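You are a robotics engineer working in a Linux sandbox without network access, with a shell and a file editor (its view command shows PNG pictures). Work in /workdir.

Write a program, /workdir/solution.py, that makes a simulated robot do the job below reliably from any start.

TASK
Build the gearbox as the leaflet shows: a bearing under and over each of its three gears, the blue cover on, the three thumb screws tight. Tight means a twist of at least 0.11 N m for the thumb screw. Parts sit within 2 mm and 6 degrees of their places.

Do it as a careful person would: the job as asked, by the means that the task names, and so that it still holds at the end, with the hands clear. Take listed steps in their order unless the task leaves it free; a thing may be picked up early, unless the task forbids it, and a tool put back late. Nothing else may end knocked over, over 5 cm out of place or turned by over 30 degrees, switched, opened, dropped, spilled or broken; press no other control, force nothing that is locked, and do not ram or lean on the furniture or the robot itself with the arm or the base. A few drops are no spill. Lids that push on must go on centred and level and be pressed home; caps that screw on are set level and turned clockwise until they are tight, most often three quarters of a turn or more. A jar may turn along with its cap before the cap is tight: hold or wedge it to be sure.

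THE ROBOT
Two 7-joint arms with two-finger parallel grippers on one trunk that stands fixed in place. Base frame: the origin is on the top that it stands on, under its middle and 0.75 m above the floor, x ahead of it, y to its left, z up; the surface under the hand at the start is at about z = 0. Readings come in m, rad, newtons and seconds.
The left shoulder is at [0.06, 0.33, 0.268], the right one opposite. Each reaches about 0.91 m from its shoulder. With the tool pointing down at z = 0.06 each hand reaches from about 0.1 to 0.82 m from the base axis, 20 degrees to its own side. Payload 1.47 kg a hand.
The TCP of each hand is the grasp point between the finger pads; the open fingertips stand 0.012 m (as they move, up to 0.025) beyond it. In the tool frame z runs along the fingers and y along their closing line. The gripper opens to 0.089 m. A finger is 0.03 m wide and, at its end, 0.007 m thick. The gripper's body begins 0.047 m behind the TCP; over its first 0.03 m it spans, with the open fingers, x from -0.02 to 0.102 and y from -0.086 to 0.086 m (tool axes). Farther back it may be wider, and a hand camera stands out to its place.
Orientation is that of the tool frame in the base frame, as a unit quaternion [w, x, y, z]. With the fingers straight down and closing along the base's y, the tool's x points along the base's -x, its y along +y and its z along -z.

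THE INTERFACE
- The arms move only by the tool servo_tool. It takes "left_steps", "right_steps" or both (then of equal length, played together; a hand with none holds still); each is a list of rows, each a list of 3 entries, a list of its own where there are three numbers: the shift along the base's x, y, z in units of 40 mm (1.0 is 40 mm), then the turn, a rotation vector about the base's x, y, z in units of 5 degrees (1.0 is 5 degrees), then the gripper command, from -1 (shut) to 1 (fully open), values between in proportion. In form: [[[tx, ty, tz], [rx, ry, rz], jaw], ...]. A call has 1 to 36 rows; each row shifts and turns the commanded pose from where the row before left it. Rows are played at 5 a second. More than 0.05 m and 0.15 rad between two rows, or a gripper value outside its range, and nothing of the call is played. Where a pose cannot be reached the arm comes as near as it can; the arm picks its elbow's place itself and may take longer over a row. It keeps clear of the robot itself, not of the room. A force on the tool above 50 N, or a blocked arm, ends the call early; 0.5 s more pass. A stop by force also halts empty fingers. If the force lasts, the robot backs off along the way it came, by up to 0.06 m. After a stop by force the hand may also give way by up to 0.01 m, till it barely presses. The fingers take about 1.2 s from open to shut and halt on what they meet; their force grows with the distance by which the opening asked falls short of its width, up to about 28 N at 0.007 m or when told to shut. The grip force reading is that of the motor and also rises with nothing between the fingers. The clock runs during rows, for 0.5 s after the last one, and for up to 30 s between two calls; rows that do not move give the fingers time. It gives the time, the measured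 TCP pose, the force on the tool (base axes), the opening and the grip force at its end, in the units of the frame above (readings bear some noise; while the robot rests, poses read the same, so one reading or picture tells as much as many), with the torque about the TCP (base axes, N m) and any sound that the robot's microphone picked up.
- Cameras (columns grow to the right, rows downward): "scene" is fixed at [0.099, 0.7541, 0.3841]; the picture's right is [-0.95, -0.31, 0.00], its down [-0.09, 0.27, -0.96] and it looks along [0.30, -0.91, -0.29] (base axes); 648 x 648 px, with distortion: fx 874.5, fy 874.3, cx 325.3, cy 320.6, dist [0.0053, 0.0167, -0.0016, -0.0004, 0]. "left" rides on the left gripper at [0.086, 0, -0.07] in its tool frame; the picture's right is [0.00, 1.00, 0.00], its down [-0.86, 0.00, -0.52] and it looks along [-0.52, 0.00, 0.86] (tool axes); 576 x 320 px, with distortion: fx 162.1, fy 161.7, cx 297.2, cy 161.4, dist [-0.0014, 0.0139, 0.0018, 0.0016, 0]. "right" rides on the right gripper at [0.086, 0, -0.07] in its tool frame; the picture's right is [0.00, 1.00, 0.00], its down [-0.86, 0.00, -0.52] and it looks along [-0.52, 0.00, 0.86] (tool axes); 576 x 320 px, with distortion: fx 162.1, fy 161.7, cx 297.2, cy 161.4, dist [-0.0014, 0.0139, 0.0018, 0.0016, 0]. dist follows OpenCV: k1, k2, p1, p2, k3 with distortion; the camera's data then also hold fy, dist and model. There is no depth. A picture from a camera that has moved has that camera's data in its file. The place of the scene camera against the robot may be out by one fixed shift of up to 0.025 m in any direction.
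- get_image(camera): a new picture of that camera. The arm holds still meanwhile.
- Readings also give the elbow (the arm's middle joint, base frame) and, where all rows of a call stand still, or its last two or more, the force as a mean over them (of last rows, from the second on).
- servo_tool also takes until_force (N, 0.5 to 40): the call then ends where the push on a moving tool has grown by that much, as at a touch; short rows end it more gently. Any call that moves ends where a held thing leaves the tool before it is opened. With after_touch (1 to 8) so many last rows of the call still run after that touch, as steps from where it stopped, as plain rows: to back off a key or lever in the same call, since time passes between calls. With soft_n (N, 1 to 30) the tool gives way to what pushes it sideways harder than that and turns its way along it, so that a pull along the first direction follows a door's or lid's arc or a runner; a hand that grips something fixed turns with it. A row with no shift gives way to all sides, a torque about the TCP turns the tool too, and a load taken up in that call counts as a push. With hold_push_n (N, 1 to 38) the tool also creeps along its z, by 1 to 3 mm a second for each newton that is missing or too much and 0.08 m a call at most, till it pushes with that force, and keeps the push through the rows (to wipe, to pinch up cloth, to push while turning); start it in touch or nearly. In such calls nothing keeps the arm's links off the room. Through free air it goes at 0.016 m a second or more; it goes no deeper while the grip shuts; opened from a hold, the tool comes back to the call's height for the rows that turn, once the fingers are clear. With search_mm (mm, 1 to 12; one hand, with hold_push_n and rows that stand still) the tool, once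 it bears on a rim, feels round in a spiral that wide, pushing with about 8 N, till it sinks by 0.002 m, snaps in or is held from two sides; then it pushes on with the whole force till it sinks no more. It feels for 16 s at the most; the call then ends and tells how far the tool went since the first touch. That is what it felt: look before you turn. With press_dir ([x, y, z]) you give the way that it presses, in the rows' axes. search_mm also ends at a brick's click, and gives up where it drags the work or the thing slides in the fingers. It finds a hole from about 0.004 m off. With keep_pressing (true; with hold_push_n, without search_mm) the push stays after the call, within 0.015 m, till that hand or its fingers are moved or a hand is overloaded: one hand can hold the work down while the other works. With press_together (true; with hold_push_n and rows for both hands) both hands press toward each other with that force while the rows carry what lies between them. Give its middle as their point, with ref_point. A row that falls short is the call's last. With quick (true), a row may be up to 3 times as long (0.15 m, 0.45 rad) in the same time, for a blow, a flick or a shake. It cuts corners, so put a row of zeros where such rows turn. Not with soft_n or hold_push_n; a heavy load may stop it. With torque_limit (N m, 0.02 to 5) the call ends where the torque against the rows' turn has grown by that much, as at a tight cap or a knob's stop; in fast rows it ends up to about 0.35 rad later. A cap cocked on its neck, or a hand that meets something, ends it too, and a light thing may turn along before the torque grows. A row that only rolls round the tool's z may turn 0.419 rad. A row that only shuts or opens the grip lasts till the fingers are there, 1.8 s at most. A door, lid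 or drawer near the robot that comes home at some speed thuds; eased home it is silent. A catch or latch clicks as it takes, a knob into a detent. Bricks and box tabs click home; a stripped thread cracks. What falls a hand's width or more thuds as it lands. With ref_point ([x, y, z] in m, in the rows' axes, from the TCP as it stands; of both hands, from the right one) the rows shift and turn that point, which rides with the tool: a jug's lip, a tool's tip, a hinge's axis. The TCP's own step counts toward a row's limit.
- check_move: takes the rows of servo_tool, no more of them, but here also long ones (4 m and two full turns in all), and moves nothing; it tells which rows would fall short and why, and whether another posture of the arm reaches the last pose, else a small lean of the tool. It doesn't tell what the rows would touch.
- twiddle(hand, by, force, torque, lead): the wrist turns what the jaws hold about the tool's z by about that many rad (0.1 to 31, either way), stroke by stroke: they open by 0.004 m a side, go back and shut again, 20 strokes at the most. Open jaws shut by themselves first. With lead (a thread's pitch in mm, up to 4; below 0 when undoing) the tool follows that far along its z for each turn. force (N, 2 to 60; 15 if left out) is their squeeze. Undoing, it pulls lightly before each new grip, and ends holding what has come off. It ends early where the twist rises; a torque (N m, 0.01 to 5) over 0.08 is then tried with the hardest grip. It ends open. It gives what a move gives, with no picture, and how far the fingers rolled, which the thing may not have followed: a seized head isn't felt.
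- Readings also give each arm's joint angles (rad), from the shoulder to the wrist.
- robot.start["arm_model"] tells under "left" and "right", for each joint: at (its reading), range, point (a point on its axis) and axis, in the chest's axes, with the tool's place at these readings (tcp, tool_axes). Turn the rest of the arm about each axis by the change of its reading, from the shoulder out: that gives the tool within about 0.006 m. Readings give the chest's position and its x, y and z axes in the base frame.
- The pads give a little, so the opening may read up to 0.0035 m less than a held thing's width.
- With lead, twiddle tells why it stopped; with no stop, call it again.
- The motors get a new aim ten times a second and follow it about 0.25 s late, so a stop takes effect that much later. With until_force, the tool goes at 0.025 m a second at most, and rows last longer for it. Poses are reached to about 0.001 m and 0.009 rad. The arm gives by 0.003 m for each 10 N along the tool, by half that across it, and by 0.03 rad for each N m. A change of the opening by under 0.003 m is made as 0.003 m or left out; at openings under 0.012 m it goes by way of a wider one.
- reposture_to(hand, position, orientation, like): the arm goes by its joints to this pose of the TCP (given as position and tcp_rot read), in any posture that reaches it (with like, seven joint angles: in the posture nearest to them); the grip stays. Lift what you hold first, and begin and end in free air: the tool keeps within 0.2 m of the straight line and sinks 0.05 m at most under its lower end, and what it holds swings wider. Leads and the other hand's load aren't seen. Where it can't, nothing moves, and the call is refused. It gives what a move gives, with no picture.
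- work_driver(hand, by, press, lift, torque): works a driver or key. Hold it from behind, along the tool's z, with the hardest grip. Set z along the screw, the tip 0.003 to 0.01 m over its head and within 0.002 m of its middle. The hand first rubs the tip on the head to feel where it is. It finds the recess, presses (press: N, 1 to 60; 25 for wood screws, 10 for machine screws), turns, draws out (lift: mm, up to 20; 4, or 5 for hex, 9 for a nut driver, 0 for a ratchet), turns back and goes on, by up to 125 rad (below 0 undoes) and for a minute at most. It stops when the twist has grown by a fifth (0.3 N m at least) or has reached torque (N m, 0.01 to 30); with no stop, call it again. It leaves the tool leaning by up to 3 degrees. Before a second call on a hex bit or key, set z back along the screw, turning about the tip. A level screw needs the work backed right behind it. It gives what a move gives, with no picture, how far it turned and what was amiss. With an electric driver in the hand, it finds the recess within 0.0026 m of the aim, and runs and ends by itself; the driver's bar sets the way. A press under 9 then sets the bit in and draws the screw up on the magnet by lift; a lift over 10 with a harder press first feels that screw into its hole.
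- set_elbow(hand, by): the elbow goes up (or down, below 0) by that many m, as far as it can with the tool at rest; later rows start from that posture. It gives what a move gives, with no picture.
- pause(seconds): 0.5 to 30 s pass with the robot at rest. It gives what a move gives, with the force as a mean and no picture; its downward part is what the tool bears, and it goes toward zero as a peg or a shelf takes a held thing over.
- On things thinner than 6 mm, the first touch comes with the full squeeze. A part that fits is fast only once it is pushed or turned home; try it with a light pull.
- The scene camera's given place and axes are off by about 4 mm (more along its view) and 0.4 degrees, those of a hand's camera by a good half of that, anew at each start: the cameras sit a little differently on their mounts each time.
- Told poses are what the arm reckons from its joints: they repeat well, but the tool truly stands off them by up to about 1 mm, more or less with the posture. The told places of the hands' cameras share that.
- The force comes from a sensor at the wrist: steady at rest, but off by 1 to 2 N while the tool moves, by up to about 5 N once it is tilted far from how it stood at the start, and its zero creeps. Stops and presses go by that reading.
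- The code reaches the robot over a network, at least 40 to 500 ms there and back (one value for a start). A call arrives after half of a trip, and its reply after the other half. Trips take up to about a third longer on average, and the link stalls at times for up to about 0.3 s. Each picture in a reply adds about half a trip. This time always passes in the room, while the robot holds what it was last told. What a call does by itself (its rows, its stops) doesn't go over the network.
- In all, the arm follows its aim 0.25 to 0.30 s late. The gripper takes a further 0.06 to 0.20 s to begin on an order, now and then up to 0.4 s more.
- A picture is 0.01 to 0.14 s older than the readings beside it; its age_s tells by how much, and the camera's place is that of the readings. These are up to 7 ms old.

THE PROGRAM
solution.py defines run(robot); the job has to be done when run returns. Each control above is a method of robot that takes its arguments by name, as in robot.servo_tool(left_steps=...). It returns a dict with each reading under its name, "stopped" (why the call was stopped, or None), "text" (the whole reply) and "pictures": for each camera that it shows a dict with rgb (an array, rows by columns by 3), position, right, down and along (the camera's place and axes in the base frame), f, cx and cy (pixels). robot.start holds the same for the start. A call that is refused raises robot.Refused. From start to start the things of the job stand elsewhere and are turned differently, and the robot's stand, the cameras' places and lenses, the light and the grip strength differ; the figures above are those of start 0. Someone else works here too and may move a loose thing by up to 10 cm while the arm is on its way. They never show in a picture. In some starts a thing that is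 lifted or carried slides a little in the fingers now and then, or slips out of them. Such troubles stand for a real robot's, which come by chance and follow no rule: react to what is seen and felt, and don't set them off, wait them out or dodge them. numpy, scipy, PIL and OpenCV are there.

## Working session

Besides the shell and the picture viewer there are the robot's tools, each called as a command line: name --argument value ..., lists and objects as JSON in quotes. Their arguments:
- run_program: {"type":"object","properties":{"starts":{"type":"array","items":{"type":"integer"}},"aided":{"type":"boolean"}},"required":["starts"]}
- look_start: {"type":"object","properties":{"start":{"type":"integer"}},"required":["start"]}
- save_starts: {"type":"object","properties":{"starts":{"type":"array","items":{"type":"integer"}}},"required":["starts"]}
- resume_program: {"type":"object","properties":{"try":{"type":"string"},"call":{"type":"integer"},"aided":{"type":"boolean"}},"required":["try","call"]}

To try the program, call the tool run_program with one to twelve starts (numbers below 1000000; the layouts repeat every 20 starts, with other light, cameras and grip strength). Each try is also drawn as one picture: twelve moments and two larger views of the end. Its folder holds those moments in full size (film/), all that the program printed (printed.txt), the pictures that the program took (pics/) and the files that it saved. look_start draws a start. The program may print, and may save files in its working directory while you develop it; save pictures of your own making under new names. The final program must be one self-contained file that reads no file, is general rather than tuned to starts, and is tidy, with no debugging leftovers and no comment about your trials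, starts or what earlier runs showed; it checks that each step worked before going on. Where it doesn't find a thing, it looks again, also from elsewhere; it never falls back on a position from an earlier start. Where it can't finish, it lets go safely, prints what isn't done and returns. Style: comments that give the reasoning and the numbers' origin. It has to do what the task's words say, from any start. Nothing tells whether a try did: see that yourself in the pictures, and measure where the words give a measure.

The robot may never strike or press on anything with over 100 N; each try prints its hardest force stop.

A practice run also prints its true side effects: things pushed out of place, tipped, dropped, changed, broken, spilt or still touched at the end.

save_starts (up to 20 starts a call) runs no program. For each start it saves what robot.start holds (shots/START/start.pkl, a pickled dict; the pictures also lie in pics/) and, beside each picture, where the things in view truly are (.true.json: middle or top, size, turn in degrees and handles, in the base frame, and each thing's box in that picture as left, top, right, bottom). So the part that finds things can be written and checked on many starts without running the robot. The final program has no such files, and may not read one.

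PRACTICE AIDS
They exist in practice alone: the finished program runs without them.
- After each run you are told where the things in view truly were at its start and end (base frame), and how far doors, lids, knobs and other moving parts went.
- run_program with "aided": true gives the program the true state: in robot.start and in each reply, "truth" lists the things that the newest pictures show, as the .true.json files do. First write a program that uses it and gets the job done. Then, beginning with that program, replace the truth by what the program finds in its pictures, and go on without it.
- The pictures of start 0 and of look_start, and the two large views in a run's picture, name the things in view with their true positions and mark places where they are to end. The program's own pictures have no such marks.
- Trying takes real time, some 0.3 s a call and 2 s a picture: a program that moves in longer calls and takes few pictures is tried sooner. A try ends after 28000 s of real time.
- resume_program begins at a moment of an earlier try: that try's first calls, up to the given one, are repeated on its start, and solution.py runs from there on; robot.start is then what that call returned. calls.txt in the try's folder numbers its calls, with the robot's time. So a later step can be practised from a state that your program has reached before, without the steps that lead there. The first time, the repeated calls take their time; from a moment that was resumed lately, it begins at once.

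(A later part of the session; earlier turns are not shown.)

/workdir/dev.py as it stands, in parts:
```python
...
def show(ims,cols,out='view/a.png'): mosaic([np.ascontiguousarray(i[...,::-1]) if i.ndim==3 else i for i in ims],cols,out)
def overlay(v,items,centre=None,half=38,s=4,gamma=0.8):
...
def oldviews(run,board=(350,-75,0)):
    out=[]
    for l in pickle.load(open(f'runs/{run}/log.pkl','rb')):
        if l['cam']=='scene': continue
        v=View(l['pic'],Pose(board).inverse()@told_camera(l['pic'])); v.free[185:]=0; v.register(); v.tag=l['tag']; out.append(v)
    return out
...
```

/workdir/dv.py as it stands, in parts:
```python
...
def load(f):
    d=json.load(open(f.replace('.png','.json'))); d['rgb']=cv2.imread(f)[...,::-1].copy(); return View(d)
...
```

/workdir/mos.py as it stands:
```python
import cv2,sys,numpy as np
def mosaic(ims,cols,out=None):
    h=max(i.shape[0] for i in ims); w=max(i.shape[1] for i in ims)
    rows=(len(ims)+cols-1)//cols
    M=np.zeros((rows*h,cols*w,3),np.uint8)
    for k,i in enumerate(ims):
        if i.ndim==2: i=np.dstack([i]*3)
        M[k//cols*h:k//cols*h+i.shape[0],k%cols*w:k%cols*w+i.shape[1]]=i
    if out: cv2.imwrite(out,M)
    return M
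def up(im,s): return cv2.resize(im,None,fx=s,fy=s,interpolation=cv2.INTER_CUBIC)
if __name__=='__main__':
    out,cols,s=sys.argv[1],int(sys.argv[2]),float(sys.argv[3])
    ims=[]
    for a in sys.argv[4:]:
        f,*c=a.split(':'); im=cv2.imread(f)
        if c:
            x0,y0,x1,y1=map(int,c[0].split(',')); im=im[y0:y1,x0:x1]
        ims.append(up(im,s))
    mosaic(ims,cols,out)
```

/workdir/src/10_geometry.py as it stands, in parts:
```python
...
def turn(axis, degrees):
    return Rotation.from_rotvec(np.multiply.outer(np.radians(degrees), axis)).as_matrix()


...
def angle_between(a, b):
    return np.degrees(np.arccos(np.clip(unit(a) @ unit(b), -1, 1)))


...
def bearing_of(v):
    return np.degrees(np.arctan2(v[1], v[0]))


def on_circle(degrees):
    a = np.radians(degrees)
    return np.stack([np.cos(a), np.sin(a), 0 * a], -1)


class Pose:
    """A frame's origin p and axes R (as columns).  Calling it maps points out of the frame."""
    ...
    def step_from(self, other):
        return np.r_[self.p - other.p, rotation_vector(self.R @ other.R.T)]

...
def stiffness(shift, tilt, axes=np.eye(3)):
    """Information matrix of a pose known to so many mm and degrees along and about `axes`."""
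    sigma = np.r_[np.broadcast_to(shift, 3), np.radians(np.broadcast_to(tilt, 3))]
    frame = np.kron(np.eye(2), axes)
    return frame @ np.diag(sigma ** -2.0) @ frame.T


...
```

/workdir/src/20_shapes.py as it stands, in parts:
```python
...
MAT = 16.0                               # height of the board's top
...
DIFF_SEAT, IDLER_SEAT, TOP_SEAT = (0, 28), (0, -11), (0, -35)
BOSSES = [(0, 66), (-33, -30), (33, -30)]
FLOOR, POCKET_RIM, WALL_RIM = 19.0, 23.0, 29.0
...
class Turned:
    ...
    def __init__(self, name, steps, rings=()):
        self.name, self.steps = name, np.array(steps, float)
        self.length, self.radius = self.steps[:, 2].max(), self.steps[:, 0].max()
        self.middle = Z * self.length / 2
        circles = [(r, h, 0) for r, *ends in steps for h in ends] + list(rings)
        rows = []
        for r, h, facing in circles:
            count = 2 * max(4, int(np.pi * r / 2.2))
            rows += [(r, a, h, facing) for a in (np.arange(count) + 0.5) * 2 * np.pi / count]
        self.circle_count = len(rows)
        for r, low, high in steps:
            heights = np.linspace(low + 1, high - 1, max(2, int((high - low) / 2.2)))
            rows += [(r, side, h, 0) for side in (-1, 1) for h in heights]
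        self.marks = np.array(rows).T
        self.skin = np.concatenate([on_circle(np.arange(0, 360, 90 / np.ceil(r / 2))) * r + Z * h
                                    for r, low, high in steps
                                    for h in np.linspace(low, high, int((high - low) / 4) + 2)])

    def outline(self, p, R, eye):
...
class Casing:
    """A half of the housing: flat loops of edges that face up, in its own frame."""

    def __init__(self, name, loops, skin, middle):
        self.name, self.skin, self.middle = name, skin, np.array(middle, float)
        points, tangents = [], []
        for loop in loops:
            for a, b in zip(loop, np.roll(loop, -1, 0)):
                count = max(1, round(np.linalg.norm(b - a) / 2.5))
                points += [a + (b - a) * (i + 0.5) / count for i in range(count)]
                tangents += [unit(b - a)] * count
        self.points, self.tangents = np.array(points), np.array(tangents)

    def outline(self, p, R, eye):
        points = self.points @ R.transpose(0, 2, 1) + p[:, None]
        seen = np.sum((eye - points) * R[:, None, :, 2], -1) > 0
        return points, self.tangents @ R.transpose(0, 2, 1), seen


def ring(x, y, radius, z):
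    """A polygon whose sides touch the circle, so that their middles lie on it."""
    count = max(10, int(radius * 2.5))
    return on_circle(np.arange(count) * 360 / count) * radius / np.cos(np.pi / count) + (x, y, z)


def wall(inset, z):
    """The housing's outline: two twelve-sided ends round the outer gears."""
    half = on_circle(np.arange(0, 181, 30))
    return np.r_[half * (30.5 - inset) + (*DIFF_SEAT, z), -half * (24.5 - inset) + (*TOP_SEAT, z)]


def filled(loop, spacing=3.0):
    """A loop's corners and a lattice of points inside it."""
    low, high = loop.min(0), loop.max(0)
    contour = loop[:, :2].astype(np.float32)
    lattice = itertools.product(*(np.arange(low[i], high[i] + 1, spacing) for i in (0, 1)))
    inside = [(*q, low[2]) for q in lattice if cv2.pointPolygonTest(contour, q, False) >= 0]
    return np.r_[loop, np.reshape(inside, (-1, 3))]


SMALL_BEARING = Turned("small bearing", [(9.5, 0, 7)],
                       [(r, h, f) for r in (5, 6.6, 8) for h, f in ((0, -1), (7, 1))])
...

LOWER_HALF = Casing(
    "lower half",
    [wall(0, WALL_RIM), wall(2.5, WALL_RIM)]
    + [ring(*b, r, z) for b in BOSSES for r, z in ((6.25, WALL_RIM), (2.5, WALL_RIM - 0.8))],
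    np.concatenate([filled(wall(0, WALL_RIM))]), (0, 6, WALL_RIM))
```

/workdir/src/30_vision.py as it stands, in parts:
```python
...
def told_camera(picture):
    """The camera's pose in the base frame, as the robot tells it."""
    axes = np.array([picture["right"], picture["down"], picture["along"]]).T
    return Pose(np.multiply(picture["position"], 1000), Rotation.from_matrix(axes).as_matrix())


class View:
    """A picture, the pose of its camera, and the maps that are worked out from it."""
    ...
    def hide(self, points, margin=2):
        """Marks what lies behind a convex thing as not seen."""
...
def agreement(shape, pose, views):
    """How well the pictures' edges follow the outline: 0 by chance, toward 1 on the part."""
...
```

View /workdir/view/a.png

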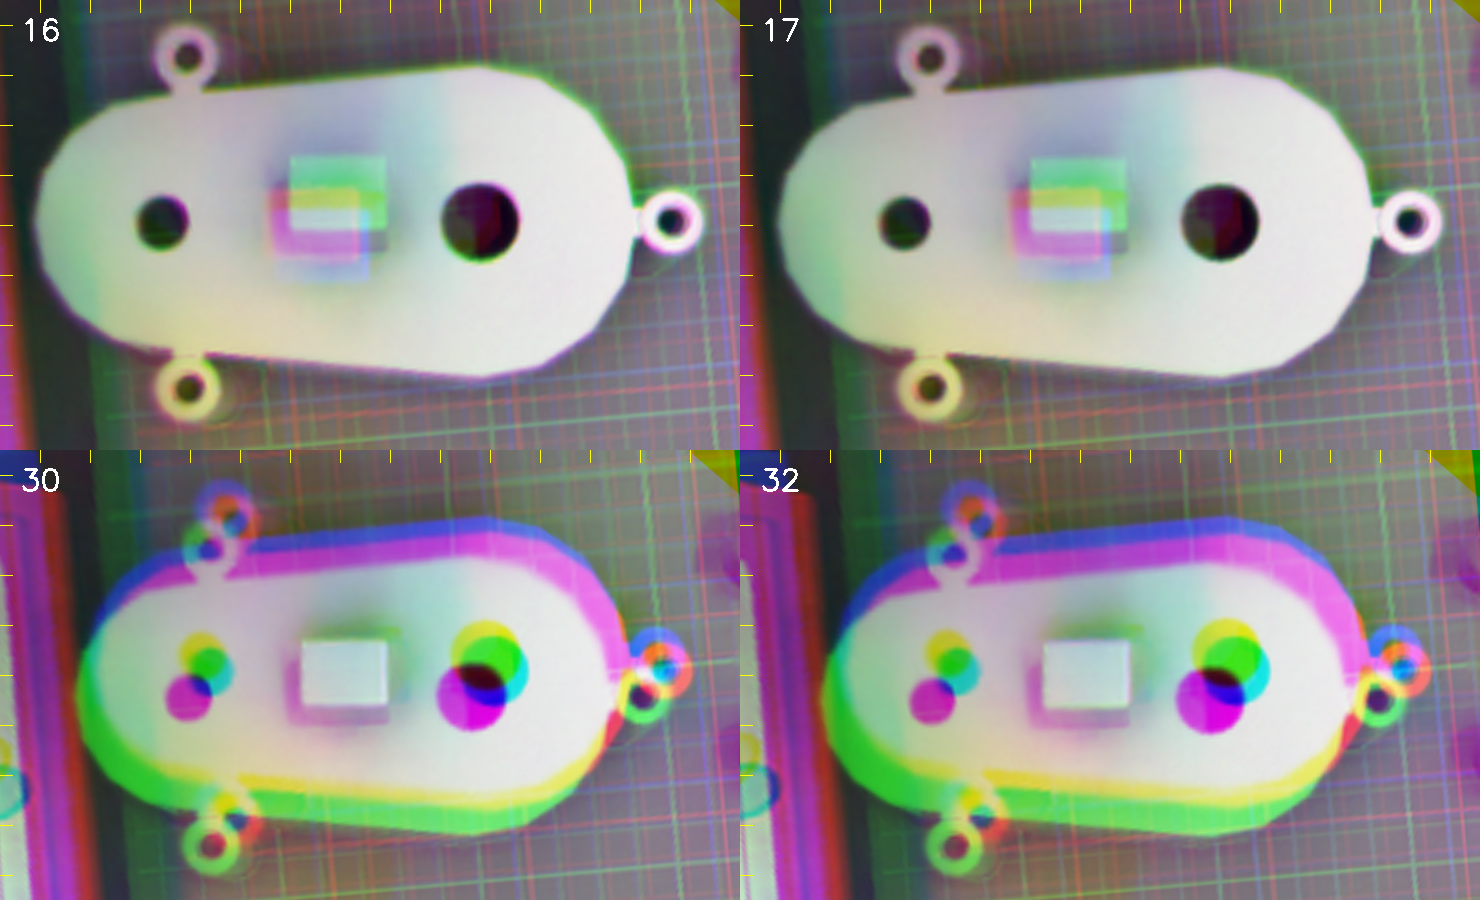

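```bash
cd /workdir; cat > /tmp/a.py <<'E'
import pickle,numpy as np
s=pickle.load(open('shots/0/start.pkl','rb'))
print(s.keys())
for h in ('left','right'):
    m=s['arm_model'][h]
    print(h,{k:v for k,v in m.items() if k!='joints'} if isinstance(m,dict) else '')
    for j in (m['joints'] if 'joints' in m else m): print(j)
p=s['pictures']['right']
print({k:v for k,v in p.items() if k!='rgb'})
for i in range(20):
    s=pickle.load(open(f'shots/{i}/start.pkl','rb'))
    print(i,s['left_position'],s['right_position'],s['left_tcp_rot'],s['right_tcp_rot'],s['chest position'],s['left_gripper_width'])
E
python3 /tmp/a.py; cat runs/008_start0/calls.txt | head -20 | cut -c1-250
```

```text
dict_keys(['stopped', 'text', 'time', 'left_position', 'left_tcp_rot', 'left_force', 'left_torque', 'left_gripper_width', 'left_grip_force', 'left_joint angles', 'left_elbow', 'right_position', 'right_tcp_rot', 'right_force', 'right_torque', 'right_gripper_width', 'right_grip_force', 'right_joint angles', 'right_elbow', 'chest position', 'chest axes', 'pictures', 'arm_model'])
left {'at': [1.07861, -0.56426, -0.42953, 2.19178, -0.22567, 1.4748, -2.40978], 'range': [[-3.05433, 3.05433], [-2.02458, 2.05949], [-3.05433, 3.05433], [-0.05236, 3.15905], [-3.05433, 3.05433], [-1.65806, 3.10669], [-3.05433, 3.05433]], 'point': [[0.06, 0.33, 0.0], [0.06, 0.33, 0.0], [-0.014, 0.4681, 0.2476], [0.0243, 0.4429, 0.2731], [0.295, 0.2232, 0.3154], [0.295, 0.2232, 0.3154], [0.3515, 0.1725, 0.2183]], 'axis': [[0.0, 0.0, -1.0], [0.8813, 0.4725, 0.0], [0.2527, -0.4713, -0.845], [0.635, 0.7397, -0.2227], [-0.7408, 0.6648, 0.0962], [0.6679, 0.7442, 0.0001], [0.0002, -0.0003, 1.0]], 'slides': [False, False, False, False, False, False, False], 'tcp': [0.3515, 0.1725, 0.0685], 'tool_axes': [[-1.0, -0.0004, 0.0002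], [-0.0004, 1.0, 0.0003], [-0.0002, 0.0003, -1.0]]}
at
range
point
axis
slides
tcp
tool_axes
right {'at': [1.42785, -0.53878, -0.84928, 2.13663, -0.40317, 1.39539, -2.41222], 'range': [[-3.05433, 3.05433], [-2.02458, 2.05949], [-3.05433, 3.05433], [-0.05236, 3.15905], [-3.05433, 3.05433], [-1.65806, 3.10669], [-3.05433, 3.05433]], 'point': [[0.06, -0.33, 0.0], [0.06, -0.33, 0.0], [0.0386, -0.4788, 0.2515], [0.0818, -0.4549, 0.2693], [0.3629, -0.2447, 0.2799], [0.3629, -0.2447, 0.2799], [0.4197, -0.1942, 0.1829]], 'axis': [[0.0, 0.0, 1.0], [-0.9898, 0.1424, 0.0], [-0.0731, -0.5078, 0.8584], [-0.5619, 0.732, 0.3852], [0.7347, 0.6557, -0.1742], [-0.666, 0.746, -0.0012], [0.0011, -0.0007, -1.0]], 'slides': [False, False, False, False, False, False, False], 'tcp': [0.4199, -0.1943, 0.0331], 'tool_axes': [[-1.0, 0.0006, -0.0011], [0.0006, 1.0, -0.0007], [0.0011, -0.0007, -1.0]]}
at
range
point
axis
slides
tcp
tool_axes
{'position': array([ 0.3338, -0.1942,  0.371 ]), 'right': array([5.e-04, 1.e+00, 7.e-04]), 'down': array([ 8.557e-01, -8.000e-04,  5.175e-01]), 'along': array([ 5.175e-01,  4.000e-04, -8.557e-01]), 'f': 162.1, 'cx': 297.2, 'cy': 161.4, 'fy': 161.7, 'dist': array([-0.0014,  0.0139,  0.0018,  0.0016,  0.    ]), 'model': 'radial', 'age_s': 0.117}
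0 [0.3513, 0.1726, 0.3367] [0.4199, -0.1942, 0.3012] [0.0, 0.0, 1.0, 0.0] [0.001, 0.0, 1.0, 0.0] [0.0, 0.0, 0.2681] 0.0887
1 [0.4052, 0.5223, 0.3187] [0.3843, 0.0753, 0.3519] [0.0, 0.0, 1.0, 0.0] [0.0, 0.0, 1.0, 0.0] [-0.0001, 0.0001, 0.2682] 0.0887
2 [0.4505, 0.2092, 0.2909] [0.4379, -0.1492, 0.2849] [0.001, -0.001, 1.0, -0.001] [0.0, 0.0, 1.0, 0.0] [0.0001, 0.0001, 0.2682] 0.0887
3 [0.4297, 0.1711, 0.2719] [0.368, -0.1329, 0.3396] [0.0, -0.001, 1.0, 0.0] [0.0, -0.001, 1.0, -0.001] [-0.0001, -0.0, 0.2679] 0.0889
4 [0.3657, 0.1409, 0.3156] [0.3715, -0.1237, 0.3443] [0.0, -0.002, 1.0, 0.0] [0.0, -0.001, 1.0, 0.0] [-0.0, -0.0001, 0.2679] 0.0888
5 [0.3954, 0.5043, 0.2943] [0.5182, -0.0082, 0.3197] [0.0, -0.001, 1.0, 0.0] [0.0, -0.001, 1.0, 0.0] [0.0001, 0.0001, 0.2681] 0.0888
6 [0.3748, 0.1137, 0.2989] [0.3454, -0.1849, 0.3605] [0.0, 0.0, 1.0, 0.0] [0.0, 0.0, 1.0, 0.0] [0.0, 0.0001, 0.2678] 0.0887
7 [0.3758, 0.2705, 0.3323] [0.4831, -0.0935, 0.3409] [0.0, -0.001, 1.0, 0.0] [0.0, 0.0, 1.0, 0.0] [-0.0, -0.0001, 0.268] 0.0887
8 [0.3689, 0.2803, 0.35] [0.388, -0.0547, 0.3492] [0.0, -0.001, 1.0, 0.0] [0.0, 0.001, 1.0, 0.0] [-0.0001, -0.0001, 0.2681] 0.0888
9 [0.3836, 0.259, 0.2973] [0.5128, -0.0973, 0.2692] [-0.001, -0.001, 1.0, 0.0] [0.0, 0.0, 1.0, 0.0] [0.0, 0.0001, 0.268] 0.0889
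10 [0.4434, 0.1328, 0.2929] [0.3542, -0.167, 0.3254] [0.0, 0.0, 1.0, 0.0] [0.0, 0.0, 1.0, 0.0] [-0.0001, -0.0001, 0.268] 0.0888
11 [0.3406, 0.3139, 0.3421] [0.3798, -0.0953, 0.3485] [0.001, 0.001, 1.0, 0.001] [0.0, 0.0, 1.0, 0.0] [-0.0, 0.0002, 0.2681] 0.0889
12 [0.3931, 0.2444, 0.3123] [0.3819, -0.0866, 0.3343] [0.001, -0.001, 1.0, 0.0] [0.0, 0.0, 1.0, 0.0] [-0.0001, -0.0001, 0.2681] 0.0887
13 [0.3945, 0.2413, 0.3348] [0.3811, -0.0907, 0.288] [0.001, 0.0, 1.0, 0.0] [0.001, 0.0, 1.0, 0.0] [0.0, -0.0, 0.268] 0.0888
14 [0.3761, 0.2702, 0.3618] [0.3884, -0.0529, 0.2828] [0.001, -0.001, 1.0, -0.002] [0.0, 0.0, 1.0, 0.001] [0.0, 0.0, 0.268] 0.0887
15 [0.3936, 0.2436, 0.3026] [0.3858, -0.068, 0.3013] [0.0, -0.001, 1.0, 0.0] [-0.001, 0.003, 1.0, 0.002] [-0.0, -0.0001, 0.268] 0.089
16 [0.3769, 0.2684, 0.3404] [0.4332, -0.1635, 0.2858] [0.0, 0.0, 1.0, 0.0] [0.0, 0.0, 1.0, 0.0] [-0.0001, 0.0002, 0.268] 0.0887
17 [0.386, 0.2552, 0.3318] [0.3859, -0.0682, 0.2813] [0.001, -0.001, 1.0, 0.0] [0.001, 0.0, 1.0, -0.001] [0.0001, -0.0001, 0.2682] 0.0888
18 [0.4273, 0.3099, 0.2797] [0.3857, -0.068, 0.2857] [0.0, 0.0, 1.0, 0.0] [0.0, 0.0, 1.0, 0.0] [-0.0001, 0.0, 0.268] 0.0888
19 [0.3822, 0.0854, 0.3571] [0.3395, -0.1953, 0.3411] [-0.001, -0.001, 1.0, 0.001] [0.0, 0.0, 1.0, 0.0] [0.0, -0.0, 0.268] 0.0888
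1 3.1 s servo_tool
2 6.4 s servo_tool
3 7.5 s servo_tool
4 8.4 s servo_tool
5 9.3 s servo_tool
6 10.2 s servo_tool
7 11.1 s servo_tool
8 11.2 s get_image
9 13.2 s servo_tool
10 13.3 s get_image
11 15.9 s servo_tool
12 17.0 s servo_tool
13 17.1 s get_image
14 18.9 s servo_tool
15 20.0 s servo_tool
16 20.9 s servo_tool
17 21.8 s servo_tool
18 22.7 s servo_tool
19 23.6 s servo_tool
20 23.8 s get_image
```

```bash
cd /workdir; cat > /tmp/a.py <<'E'
exec(open('dev.py').read())
for run in ('004_start0','005_start0'):
  for l in pickle.load(open(f'runs/{run}/log.pkl','rb')):
    if l['cam']=='scene': continue
    h=l['cam']; L=l['last']; q=L[h+'_tcp_rot']; R=Rotation.from_quat([*q[1:],q[0]]).as_matrix()
    p=np.array(L[h+'_position'])*1e3; b=np.array([60,330 if h=='left' else -330,0])
    print(h,l['tag'],p.round(0),'yaw %.0f az %.0f tilt %.0f'%(bearing_of(-R[:,0]),bearing_of(p-b),angle_between(R[:,2],-Z)),np.degrees(L[h+'_joint angles']).round(0),(np.array(L[h+'_elbow'])*1e3).round(0))
E
python3 /tmp/a.py; tail -22 runs/008_start0/printed.txt | cut -c1-330
```

```text
right housing [394. -69.  62.] yaw -0 az 38 tilt 0 [  93.   14.  -54.  138.   20.   36. -156.] [  97. -226.  545.]
right housing [ 382. -100.   62.] yaw -45 az 36 tilt 0 [ 108.   12.  -71.  144.   20.   34. -114.] [  83. -242.  551.]
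right housing [ 350. -113.   62.] yaw -90 az 37 tilt 0 [134.  17. -94. 149.  31.  36. -76.] [  40. -233.  549.]
right housing [ 320. -100.   62.] yaw -135 az 42 tilt 0 [141.  30. -95. 151.  47.  43. -38.] [ -19. -200.  524.]
right housing [307. -77.  62.] yaw -170 az 46 tilt 0 [142.  39. -92. 148.  55.  49.  -4.] [ -50. -177.  498.]
right housing [ 350. -113.   62.] yaw -90 az 37 tilt 0 [133.  18. -93. 149.  31.  36. -76.] [  40. -231.  548.]
right housing [395. -68.  62.] yaw -0 az 38 tilt 0 [  93.   14.  -54.  137.   20.   36. -157.] [  97. -225.  544.]
right housing [382. -37.  62.] yaw 45 az 42 tilt 0 [  12.   11.   30.  136.  -10.   35. -175.] [ 155. -283.  546.]
right housing [366. -27.  62.] yaw 70 az 45 tilt 0 [ -26.   29.   71.  134.  -41.   44. -175.] [ 222. -355.  516.]
right housing [407. -67.  54.] yaw -0 az 37 tilt 20 [ -19.   35.   55.  118.  -19.   59. -132.] [ 255. -352.  492.]
right housing [371. -68.  82.] yaw -0 az 40 tilt 20 [ -25.   -6.   67.  153.  -28.   17. -111.] [  69. -281.  561.]
right board [391.  72.  67.] yaw -0 az 51 tilt 0 [  -1.   38.   57.  114.  -41.   52. -102.] [ 263. -290.  482.]
right board [350.  31.  67.] yaw -90 az 51 tilt 0 [  5.  19.  46. 129. -22.  40. -23.] [ 188. -280.  532.]
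right board [311.  91.  67.] yaw -0 az 59 tilt 0 [  2.  34.  60. 121. -40.  48. -93.] [ 243. -277.  497.]
right board [271.  50.  67.] yaw -90 az 61 tilt 0 [ 10.  15.  51. 135. -19.  37. -15.] [ 158. -272.  543.]
right board [306. -70.  67.] yaw -0 az 47 tilt 0 [ -15.   -7.   63.  151.   12.   33. -142.] [  59. -281.  562.]
right board [ 265. -111.   67.] yaw -90 az 47 tilt 0 [-14. -30.  68. 160.  44.  42. -75.] [ -56. -252.  531.]
right board [ 331. -225.   67.] yaw -0 az 21 tilt 0 [ -10.  -19.   35.  164.   20.   34. -173.] [  11. -290.  559.]
right board [ 291. -266.   67.] yaw -90 az 16 tilt 0 [ -19.  -36.   45.  172.   39.   42. -101.] [ -64. -247.  525.]
right board [ 302. -290.   68.] yaw -0 az 9 tilt 0 [   3.  -28.    9.  173.    7.   35. -175.] [ -32. -326.  551.]
right board [ 260. -330.   67.] yaw -90 az -0 tilt 0 [ -12.  -44.   20.  181.   20.   43. -103.] [-101. -276.  512.]
right cover [ 459. -217.   90.] yaw -0 az 16 tilt 0 [   4.    3.   12.  139.   -1.   38. -163.] [ 125. -315.  558.]
right cover [ 422. -255.   90.] yaw -90 az 12 tilt 0 [  1.  -5.  11. 148.   1.  37. -80.] [  84. -320.  565.]
right cover [ 448. -188.   90.] yaw 45 az 20 tilt 0 [ 116.  -59.  -88.  134.  -65.   71. -159.] [ 216. -533.  420.]
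right high [331. -74. 226.] yaw -0 az 43 tilt 0 [ 118.  -44.  -61.  133.  -39.   76. -103.] [ 187. -473.  496.]
right high [351. -55. 226.] yaw -90 az 43 tilt 0 [105. -24. -55. 130. -21.  66. -29.] [ 124. -407.  548.]
right diff [ 273. -126.   75.] yaw -0 az 44 tilt 0 [  84.  -23.  -45.  162.  -27.   37. -117.] [  90. -411.  553.]
right diff [ 224. -126.   74.] yaw 0 az 51 tilt 0 [  83.  -29.  -38.  168.  -29.   39. -109.] [  78. -441.  544.]
right diff [ 201. -148.   74.] yaw -60 az 52 tilt 0 [ 69. -36. -23. 175. -21.  41. -54.] [  32. -460.  534.]
right diff [ 188. -112.   75.] yaw -90 az 60 tilt 0 [ 70. -28. -13. 171. -10.  36. -23.] [  39. -422.  550.]
right diff [ 168. -143.   75.] yaw -140 az 60 tilt 0 [ 61. -39.  -2. 178.  -2.  41.  21.] [  -8. -456.  529.]
right diff [ 192. -125.   74.] yaw -170 az 57 tilt 0 [ 54. -30.   4. 173.   3.  37.  45.] [  -2. -409.  548.]
right idler [180.  90.  54.] yaw -170 az 74 tilt 0 [ 58.  12.  16. 136.  -6.  33.  69.] [ 105. -230.  545.]
right idler [110.  34.  55.] yaw -140 az 82 tilt 0 [ 59.   0.  23. 150.  -0.  29.  42.] [  68. -277.  561.]
right idler [149.  66.  55.] yaw -140 az 77 tilt 0 [ 56.   7.  21. 142.  -5.  31.  41.] [  91. -250.  553.]
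right idler [175.  64.  55.] yaw -90 az 74 tilt 0 [ 49.   8.  24. 141.  -6.  32. -12.] [ 101. -250.  552.]
right top [344. 207.  64.] yaw -0 az 62 tilt 0 [  46.   39.   20.   92.  -16.   52. -108.] [ 202. -158.  465.]
right top [294. 208.  65.] yaw -0 az 66 tilt 0 [  48.   35.   22.   98.  -16.   49. -103.] [ 185. -161.  479.]
right top [246. 200.  65.] yaw 30 az 71 tilt 0 [  47.   32.   27.  105.  -19.   47. -127.] [ 178. -171.  491.]
right top [260. 213.  64.] yaw 70 az 70 tilt 0 [  41.   37.   34.  100.  -26.   51. -163.] [ 202. -169.  474.]
right top [277. 188.  64.] yaw -45 az 67 tilt 0 [ 55.  30.  14. 106.  -9.  45. -62.] [ 159. -167.  497.]
right top [258. 211.  65.] yaw -90 az 70 tilt 0 [ 66.  32.   4. 102.  -3.  47. -18.] [ 136. -147.  490.]
right screw [302. 108.  65.] yaw -90 az 61 tilt 0 [ 58.  19.   4. 121.  -2.  39. -28.] [ 136. -204.  527.]
right screw [363.  73.  65.] yaw -45 az 53 tilt 0 [ 44.  20.  10. 120.  -5.  40. -78.] [ 162. -220.  525.]
right screw [339. 134.  65.] yaw -0 az 59 tilt 0 [  43.   27.   17.  111.  -11.   44. -114.] [ 178. -197.  507.]
right screw [299. 131.  65.] yaw 45 az 63 tilt 0 [  37.   25.   27.  116.  -17.   42. -151.] [ 178. -212.  515.]
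right shaft [443. 157.  65.] yaw 45 az 52 tilt 0 [  35.   41.   22.   89.  -18.   54. -163.] [ 238. -183.  455.]
right shaft [502. 160.  65.] yaw -0 az 48 tilt 0 [  39.   49.   13.   74.  -11.   59. -126.] [ 250. -161.  423.]
right shaft [452. 160.  65.] yaw -0 az 51 tilt 0 [  42.   41.   12.   86.  -10.   54. -123.] [ 226. -166.  453.]
right shaft [464. 128.  65.] yaw -60 az 49 tilt 0 [ 47.  38.   2.  92.  -1.  51. -71.] [ 209. -168.  468.]
left fingers [318. 179. 202.] yaw -52 az -30 tilt 22 [  96. -100.  -57.  159.  -64.   89. -157.] [133. 618. 243.]
  up [  0.3 -28.6  53.6] F [0.1, 0.2, -0.4] T [-0.02, 0.02, 0.0] w 0.0188 28.1 t 30.2 | []
down 0.6 0 [  1.  -29.1  48. ] F [-0.3, 0.1, 0.6] T [-0.01, -0.02, 0.0] w 0.0188 28.0 t 38.5 | ['stopped in row 9 (right hand): TOUCH']
  push [  1.1 -28.9  48. ] F [-2.0, -1.3, 6.1] T [-0.1, 0.06, -0.01] w 0.0188 27.7 t 40.4 | []
  up [  0.7 -29.8  54.2] F [0.1, 0.2, 0.0] T [-0.02, 0.02, 0.0] w 0.0188 27.7 t 42.7 | []
down 0 1.0 [  0.6 -28.4  49.6] F [0.0, 0.0, 0.2] T [-0.03, 0.02, 0.0] w 0.0188 27.9 t 48.9 | ['stopped in row 8 (right hand): TOUCH']
  push [  0.9 -28.3  47.8] F [-1.8, -1.7, 6.3] T [-0.11, 0.07, 0.0] w 0.0188 27.2 t 50.8 | []
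  up [  0.7 -28.1  54. ] F [0.2, 0.3, -0.4] T [-0.04, 0.03, 0.0] w 0.0188 27.7 t 53.1 | []
down -1.4 0 [ -1.6 -29.1  51. ] F [0.0, 0.3, 0.3] T [-0.05, -0.01, 0.0] w 0.0188 27.9 t 60.9 | ['stopped in row 7 (right hand): TOUCH']
  push [ -1.2 -28.8  47.7] F [-0.9, -0.7, 5.9] T [-0.07, 0.01, -0.01] w 0.0188 28.0 t 62.8 | []
  up [ -2.1 -29.8  53.2] F [0.0, 0.3, -0.1] T [-0.03, -0.01, 0.0] w 0.0188 27.5 t 65.1 | []
down 0 2.0 [  0.5 -27.2  50.8] F [0.1, 0.8, 0.4] T [-0.09, 0.0, 0.01] w 0.0188 28.1 t 72.7 | ['stopped in row 6 (right hand): TOUCH']
  push [  0.5 -27.2  50.8] F [-2.1, -1.0, 5.9] T [-0.15, 0.0, -0.02] w 0.0188 27.8 t 74.6 | []
  up [  0.4 -27.2  56.7] F [-0.1, 0.4, -0.2] T [-0.06, -0.01, 0.0] w 0.0188 27.9 t 76.9 | []
down [  2.  -27.9  50.8] F [-0.1, 0.5, 0.6] T [-0.06, -0.03, 0.0] w 0.0188 27.8 t 81.6 | ['stopped in row 6 (right hand): TOUCH']
search [  1.9 -30.2  48.2] F [-0.5, 0.4, 0.7] T [-0.05, 0.0, 0.0] w 0.0192 28.0 t 92.6 | ['the right tool went since the first touch: [-0.0005, -0.0029, -0.0027]', 'stopped in row 2 (right hand): it sank and bears again, or is held from two sides; the commanded pose is now the measured one']
   reg in 759 [ 1.34 -1.18 -0.33] [ 0.01 -0.13  0.08]
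open [  1.7 -30.2  48. ] F [-0.8, 0.5, 0.0] T [-0.06, 0.03, -0.01] w 0.0228 0.0 t 94.5 | []
up [  1.9 -30.3  63.4] F [-0.1, 0.5, 0.0] T [-0.07, -0.01, 0.0] w 0.0232 0.0 t 96.2 | []
   reg after 898 [ 0.94 -1.2  -0.52] [ 0.   -0.11  0.12]
feel [  0.1 -35.   50.6] F [-0.1, 0.6, 0.7] T [-0.06, -0.02, 0.01] w 0.004 0.1 t 100.7 | ['stopped in row 12 (right hand): TOUCH']
  push [  1.7 -34.   49.9] F [-2.4, -3.2, 14.9] T [-0.23, 0.02, -0.01] w 0.0 21.6 t 103.0 | []
up [ -0.2 -34.8  55.8] F [-0.2, 0.2, 0.0] T [-0.03, -0.02, 0.0] w 0.004 0.0 t 104.4 | ['stopped in row 5 (right hand): the held thing left the tool; the commanded pose is now the measured one']
```

```bash
cd /workdir; df -h /workdir | tail -1; python3 - <<'E'
import re
s=open('src/20_shapes.py').read()
i=s.index('def wall(')
j=s.index('def filled(')
s=s[:i]+'''def wall(inset, z):
    """The housing's outline: two halves of sixteen-sided figures round the outer gears."""
    half = on_circle(np.linspace(0, 180, 9))
    return np.r_[half * (31 - inset) + (*DIFF_SEAT, z), -half * (25 - inset) + (*TOP_SEAT, z)]


def box(x0, x1, y0, y1, z0, z1, spacing=np.inf):
    """Points on a box's faces; without a spacing, its corners."""
    ticks = [np.linspace(a, b, 2 + int(abs(b - a) / spacing)) for a, b in ((x0, x1), (y0, y1), (z0, z1))]
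    points = np.array(list(itertools.product(*ticks)))
    return points[np.any((points == (x0, y0, z0)) | (points == (x1, y1, z1)), 1)]


'''+s[s.index('SMALL_BEARING = '):]
i=s.index('LOWER_HALF = ')
s=s[:i]+'''LOWER_HALF = Casing(
    "lower half",
    [wall(0, WALL_RIM), wall(2.5, WALL_RIM)]
    + [ring(*b, r, z) for b in BOSSES for r, z in ((6.25, WALL_RIM), (2.5, WALL_RIM - 0.8))],
    [np.r_[wall(0, MAT), wall(0, WALL_RIM)]]
    + [np.r_[ring(*b, 6.25, MAT), ring(*b, 6.25, WALL_RIM)] for b in BOSSES],
    (0, 6, WALL_RIM))

COVER_TOP = 17.0
HANDLE = (-7, 7, -7.5, 10, COVER_TOP, 32)
COVER = Casing(
    "cover",
    [wall(0, COVER_TOP), ring(*DIFF_SEAT, 7.8, COVER_TOP), ring(*TOP_SEAT, 5.2, COVER_TOP),
     box(*HANDLE)[[1, 3, 7, 5]]] + [ring(*b, 6.4, COVER_TOP) for b in BOSSES],
    [np.r_[wall(0, 0), wall(0, COVER_TOP)], box(*HANDLE)]
    + [np.r_[ring(*b, 6.4, 0), ring(*b, 6.4, COVER_TOP)] for b in BOSSES],
    (0, 6, COVER_TOP))


def fingertip(opening):
    """How far the fingertips stand beyond the TCP: they swing on 55 mm links."""
    return np.sqrt(55 ** 2 - (opening / 2 - 9) ** 2) - 30.04


def finger_boxes(opening):
    """Each finger's pad and the rib on its back, in the tool frame."""
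    tip, half = fingertip(opening), opening / 2
    return [(-width, width, side * half, side * (half + thick), tip - 38, tip - short)
            for side in (-1, 1) for width, thick, short in ((15, 7, 0), (6, 13, 8))]


def hand_boxes(opening):
    """The fingers' links, the gripper's body, the camera and the wrist, in the tool frame."""
    tip, half = fingertip(opening), opening / 2
    links = [(-15, 15, side * min(half, 10), side * (half + reach), -60, tip - short)
             for side in (-1, 1) for reach, short in ((20, 32), (41, 52))]
    return links + [(-22, 22, -45, 45, -77, -47), (-38, 38, -52, 52, -160, -70),
                    (38, 104, -22, 22, -110, -57), (-60, 60, -60, 60, -300, -160)]
'''
s=s.replace('''        self.skin = np.concatenate([on_circle(np.arange(0, 360, 90 / np.ceil(r / 2))) * r + Z * h
                                    for r, low, high in steps
                                    for h in np.linspace(low, high, int((high - low) / 4) + 2)])
''','''        self.blocks = [np.concatenate([on_circle(np.arange(0, 360, 22.5)) * r + Z * h for h in ends])
                       for r, *ends in steps]
        self.skin = np.concatenate([on_circle(np.arange(0, 360, 90 / np.ceil(r / 2))) * r + Z * h
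                                    for r, low, high in steps
                                    for h in np.linspace(low, high, int((high - low) / 4) + 2)])

    def contains(self, points, margin):
        r, h = np.hypot(points[:, 0], points[:, 1])[:, None], points[:, 2:]
        radius, low, high = self.steps.T
        return bool(np.any((r < radius + margin) & (h > low - margin) & (h < high + margin)))
''')
s=s.replace('''    """A half of the housing: flat loops of edges that face up, in its own frame."""

    def __init__(self, name, loops, skin, middle):
        self.name, self.skin, self.middle = name, skin, np.array(middle, float)
''','''    """A half of the housing: loops of edges that face up, and the convex blocks it is made of."""

    def __init__(self, name, loops, blocks, middle):
        self.name, self.blocks, self.middle = name, blocks, np.array(middle, float)
        self.skin = np.concatenate([(block * t + np.roll(block, 1, 0) * (1 - t))
                                    for block in blocks for t in (0.25, 0.5, 0.75, 1)])
''')
open('src/20_shapes.py','w').write(s)
E
cat > /tmp/a.py <<'E'
exec(open('dev.py').read())
V=oldviews('004_start0')
C=[v for v in V if v.tag.startswith('cover')]
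P=Pose((73,-142,16),turn(Z,85))@Pose((0,-6,0))
P2=fit(COVER,P,C,stiffness(5,5)); print(P2.step_from(P)*[1,1,1,57,57,57],agreement(COVER,P2,C))
ims=[overlay(v,[(COVER,P2)],half=85,s=3) for v in C[:2]]
H=[v for v in V if v.tag=='housing']
Q=fit(LOWER_HALF,Pose(),H,stiffness(5,5)); print(Q.step_from(Pose())*[1,1,1,57,57,57],agreement(LOWER_HALF,Q,H))
for v in H:
    q=fit(LOWER_HALF,Pose(),[v],stiffness((2,2,.01),(.01,.01,2))); print(q.step_from(Pose())*[1,1,1,57,57,57],agreement(LOWER_HALF,q,[v]))
ims+=[overlay(H[0],[(LOWER_HALF,Q)],half=101,s=2.5)]
L=pickle.load(open('runs/008_start0/log.pkl','rb'))
for l in [L[0],L[-1]]+pickle.load(open('runs/004_start0/log.pkl','rb'))[:1]:
    h=l['cam']; R=l['last']; q=R[h+'_tcp_rot']; T=Pose(np.array(R[h+'_position'])*1e3,Rotation.from_quat([*q[1:],q[0]]).as_matrix())
    v=View(l['pic'],told_camera(l['pic'])); w=R[h+'_gripper_width']*1e3
    for b in finger_boxes(w)+hand_boxes(w)[:5]: v.hide(T(box(*b)))
    im=(255*(v.rgb/255.)**0.6).astype(np.uint8); cs,_=cv2.findContours((v.free<0.5).astype(np.uint8),cv2.RETR_LIST,1); cv2.drawContours(im,cs,-1,(255,0,255),1)
    ims.append(im)
show(ims,3)
E
python3 /tmp/a.py
```

```text
/dev/vda        252G  1.6G   80G   2% /
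[-0.01 -0.48  0.78 -0.14 -0.21  0.2 ] 0.7624213566140232
[-0.11 -0.02 -0.58  0.04  0.38  0.02] 0.7187587864959684
[ 0.01  0.04 -0.   -0.    0.    0.05] 0.6922693323398428
[ 0.08 -0.   -0.    0.    0.    0.15] 0.7024953715102356
[-0.02 -0.16 -0.    0.    0.   -0.08] 0.7178511924914228
[-0.01 -0.07 -0.    0.   -0.   -0.09] 0.7459492345684318
[ 0.07  0.02 -0.    0.   -0.    0.08] 0.6956165954761364
[ 0.   -0.12 -0.    0.    0.   -0.08] 0.7162403908416586
[-0.    0.03 -0.    0.    0.    0.04] 0.6945707173245277
[ 0.01  0.06 -0.   -0.    0.    0.01] 0.7090921791434961
[ 0.    0.05 -0.    0.    0.   -0.12] 0.7321146839821013
[-0.01  0.04 -0.    0.   -0.    0.06] 0.6937137777482059
[-0.04 -0.03 -0.   -0.    0.    0.02] 0.732484216229435
```

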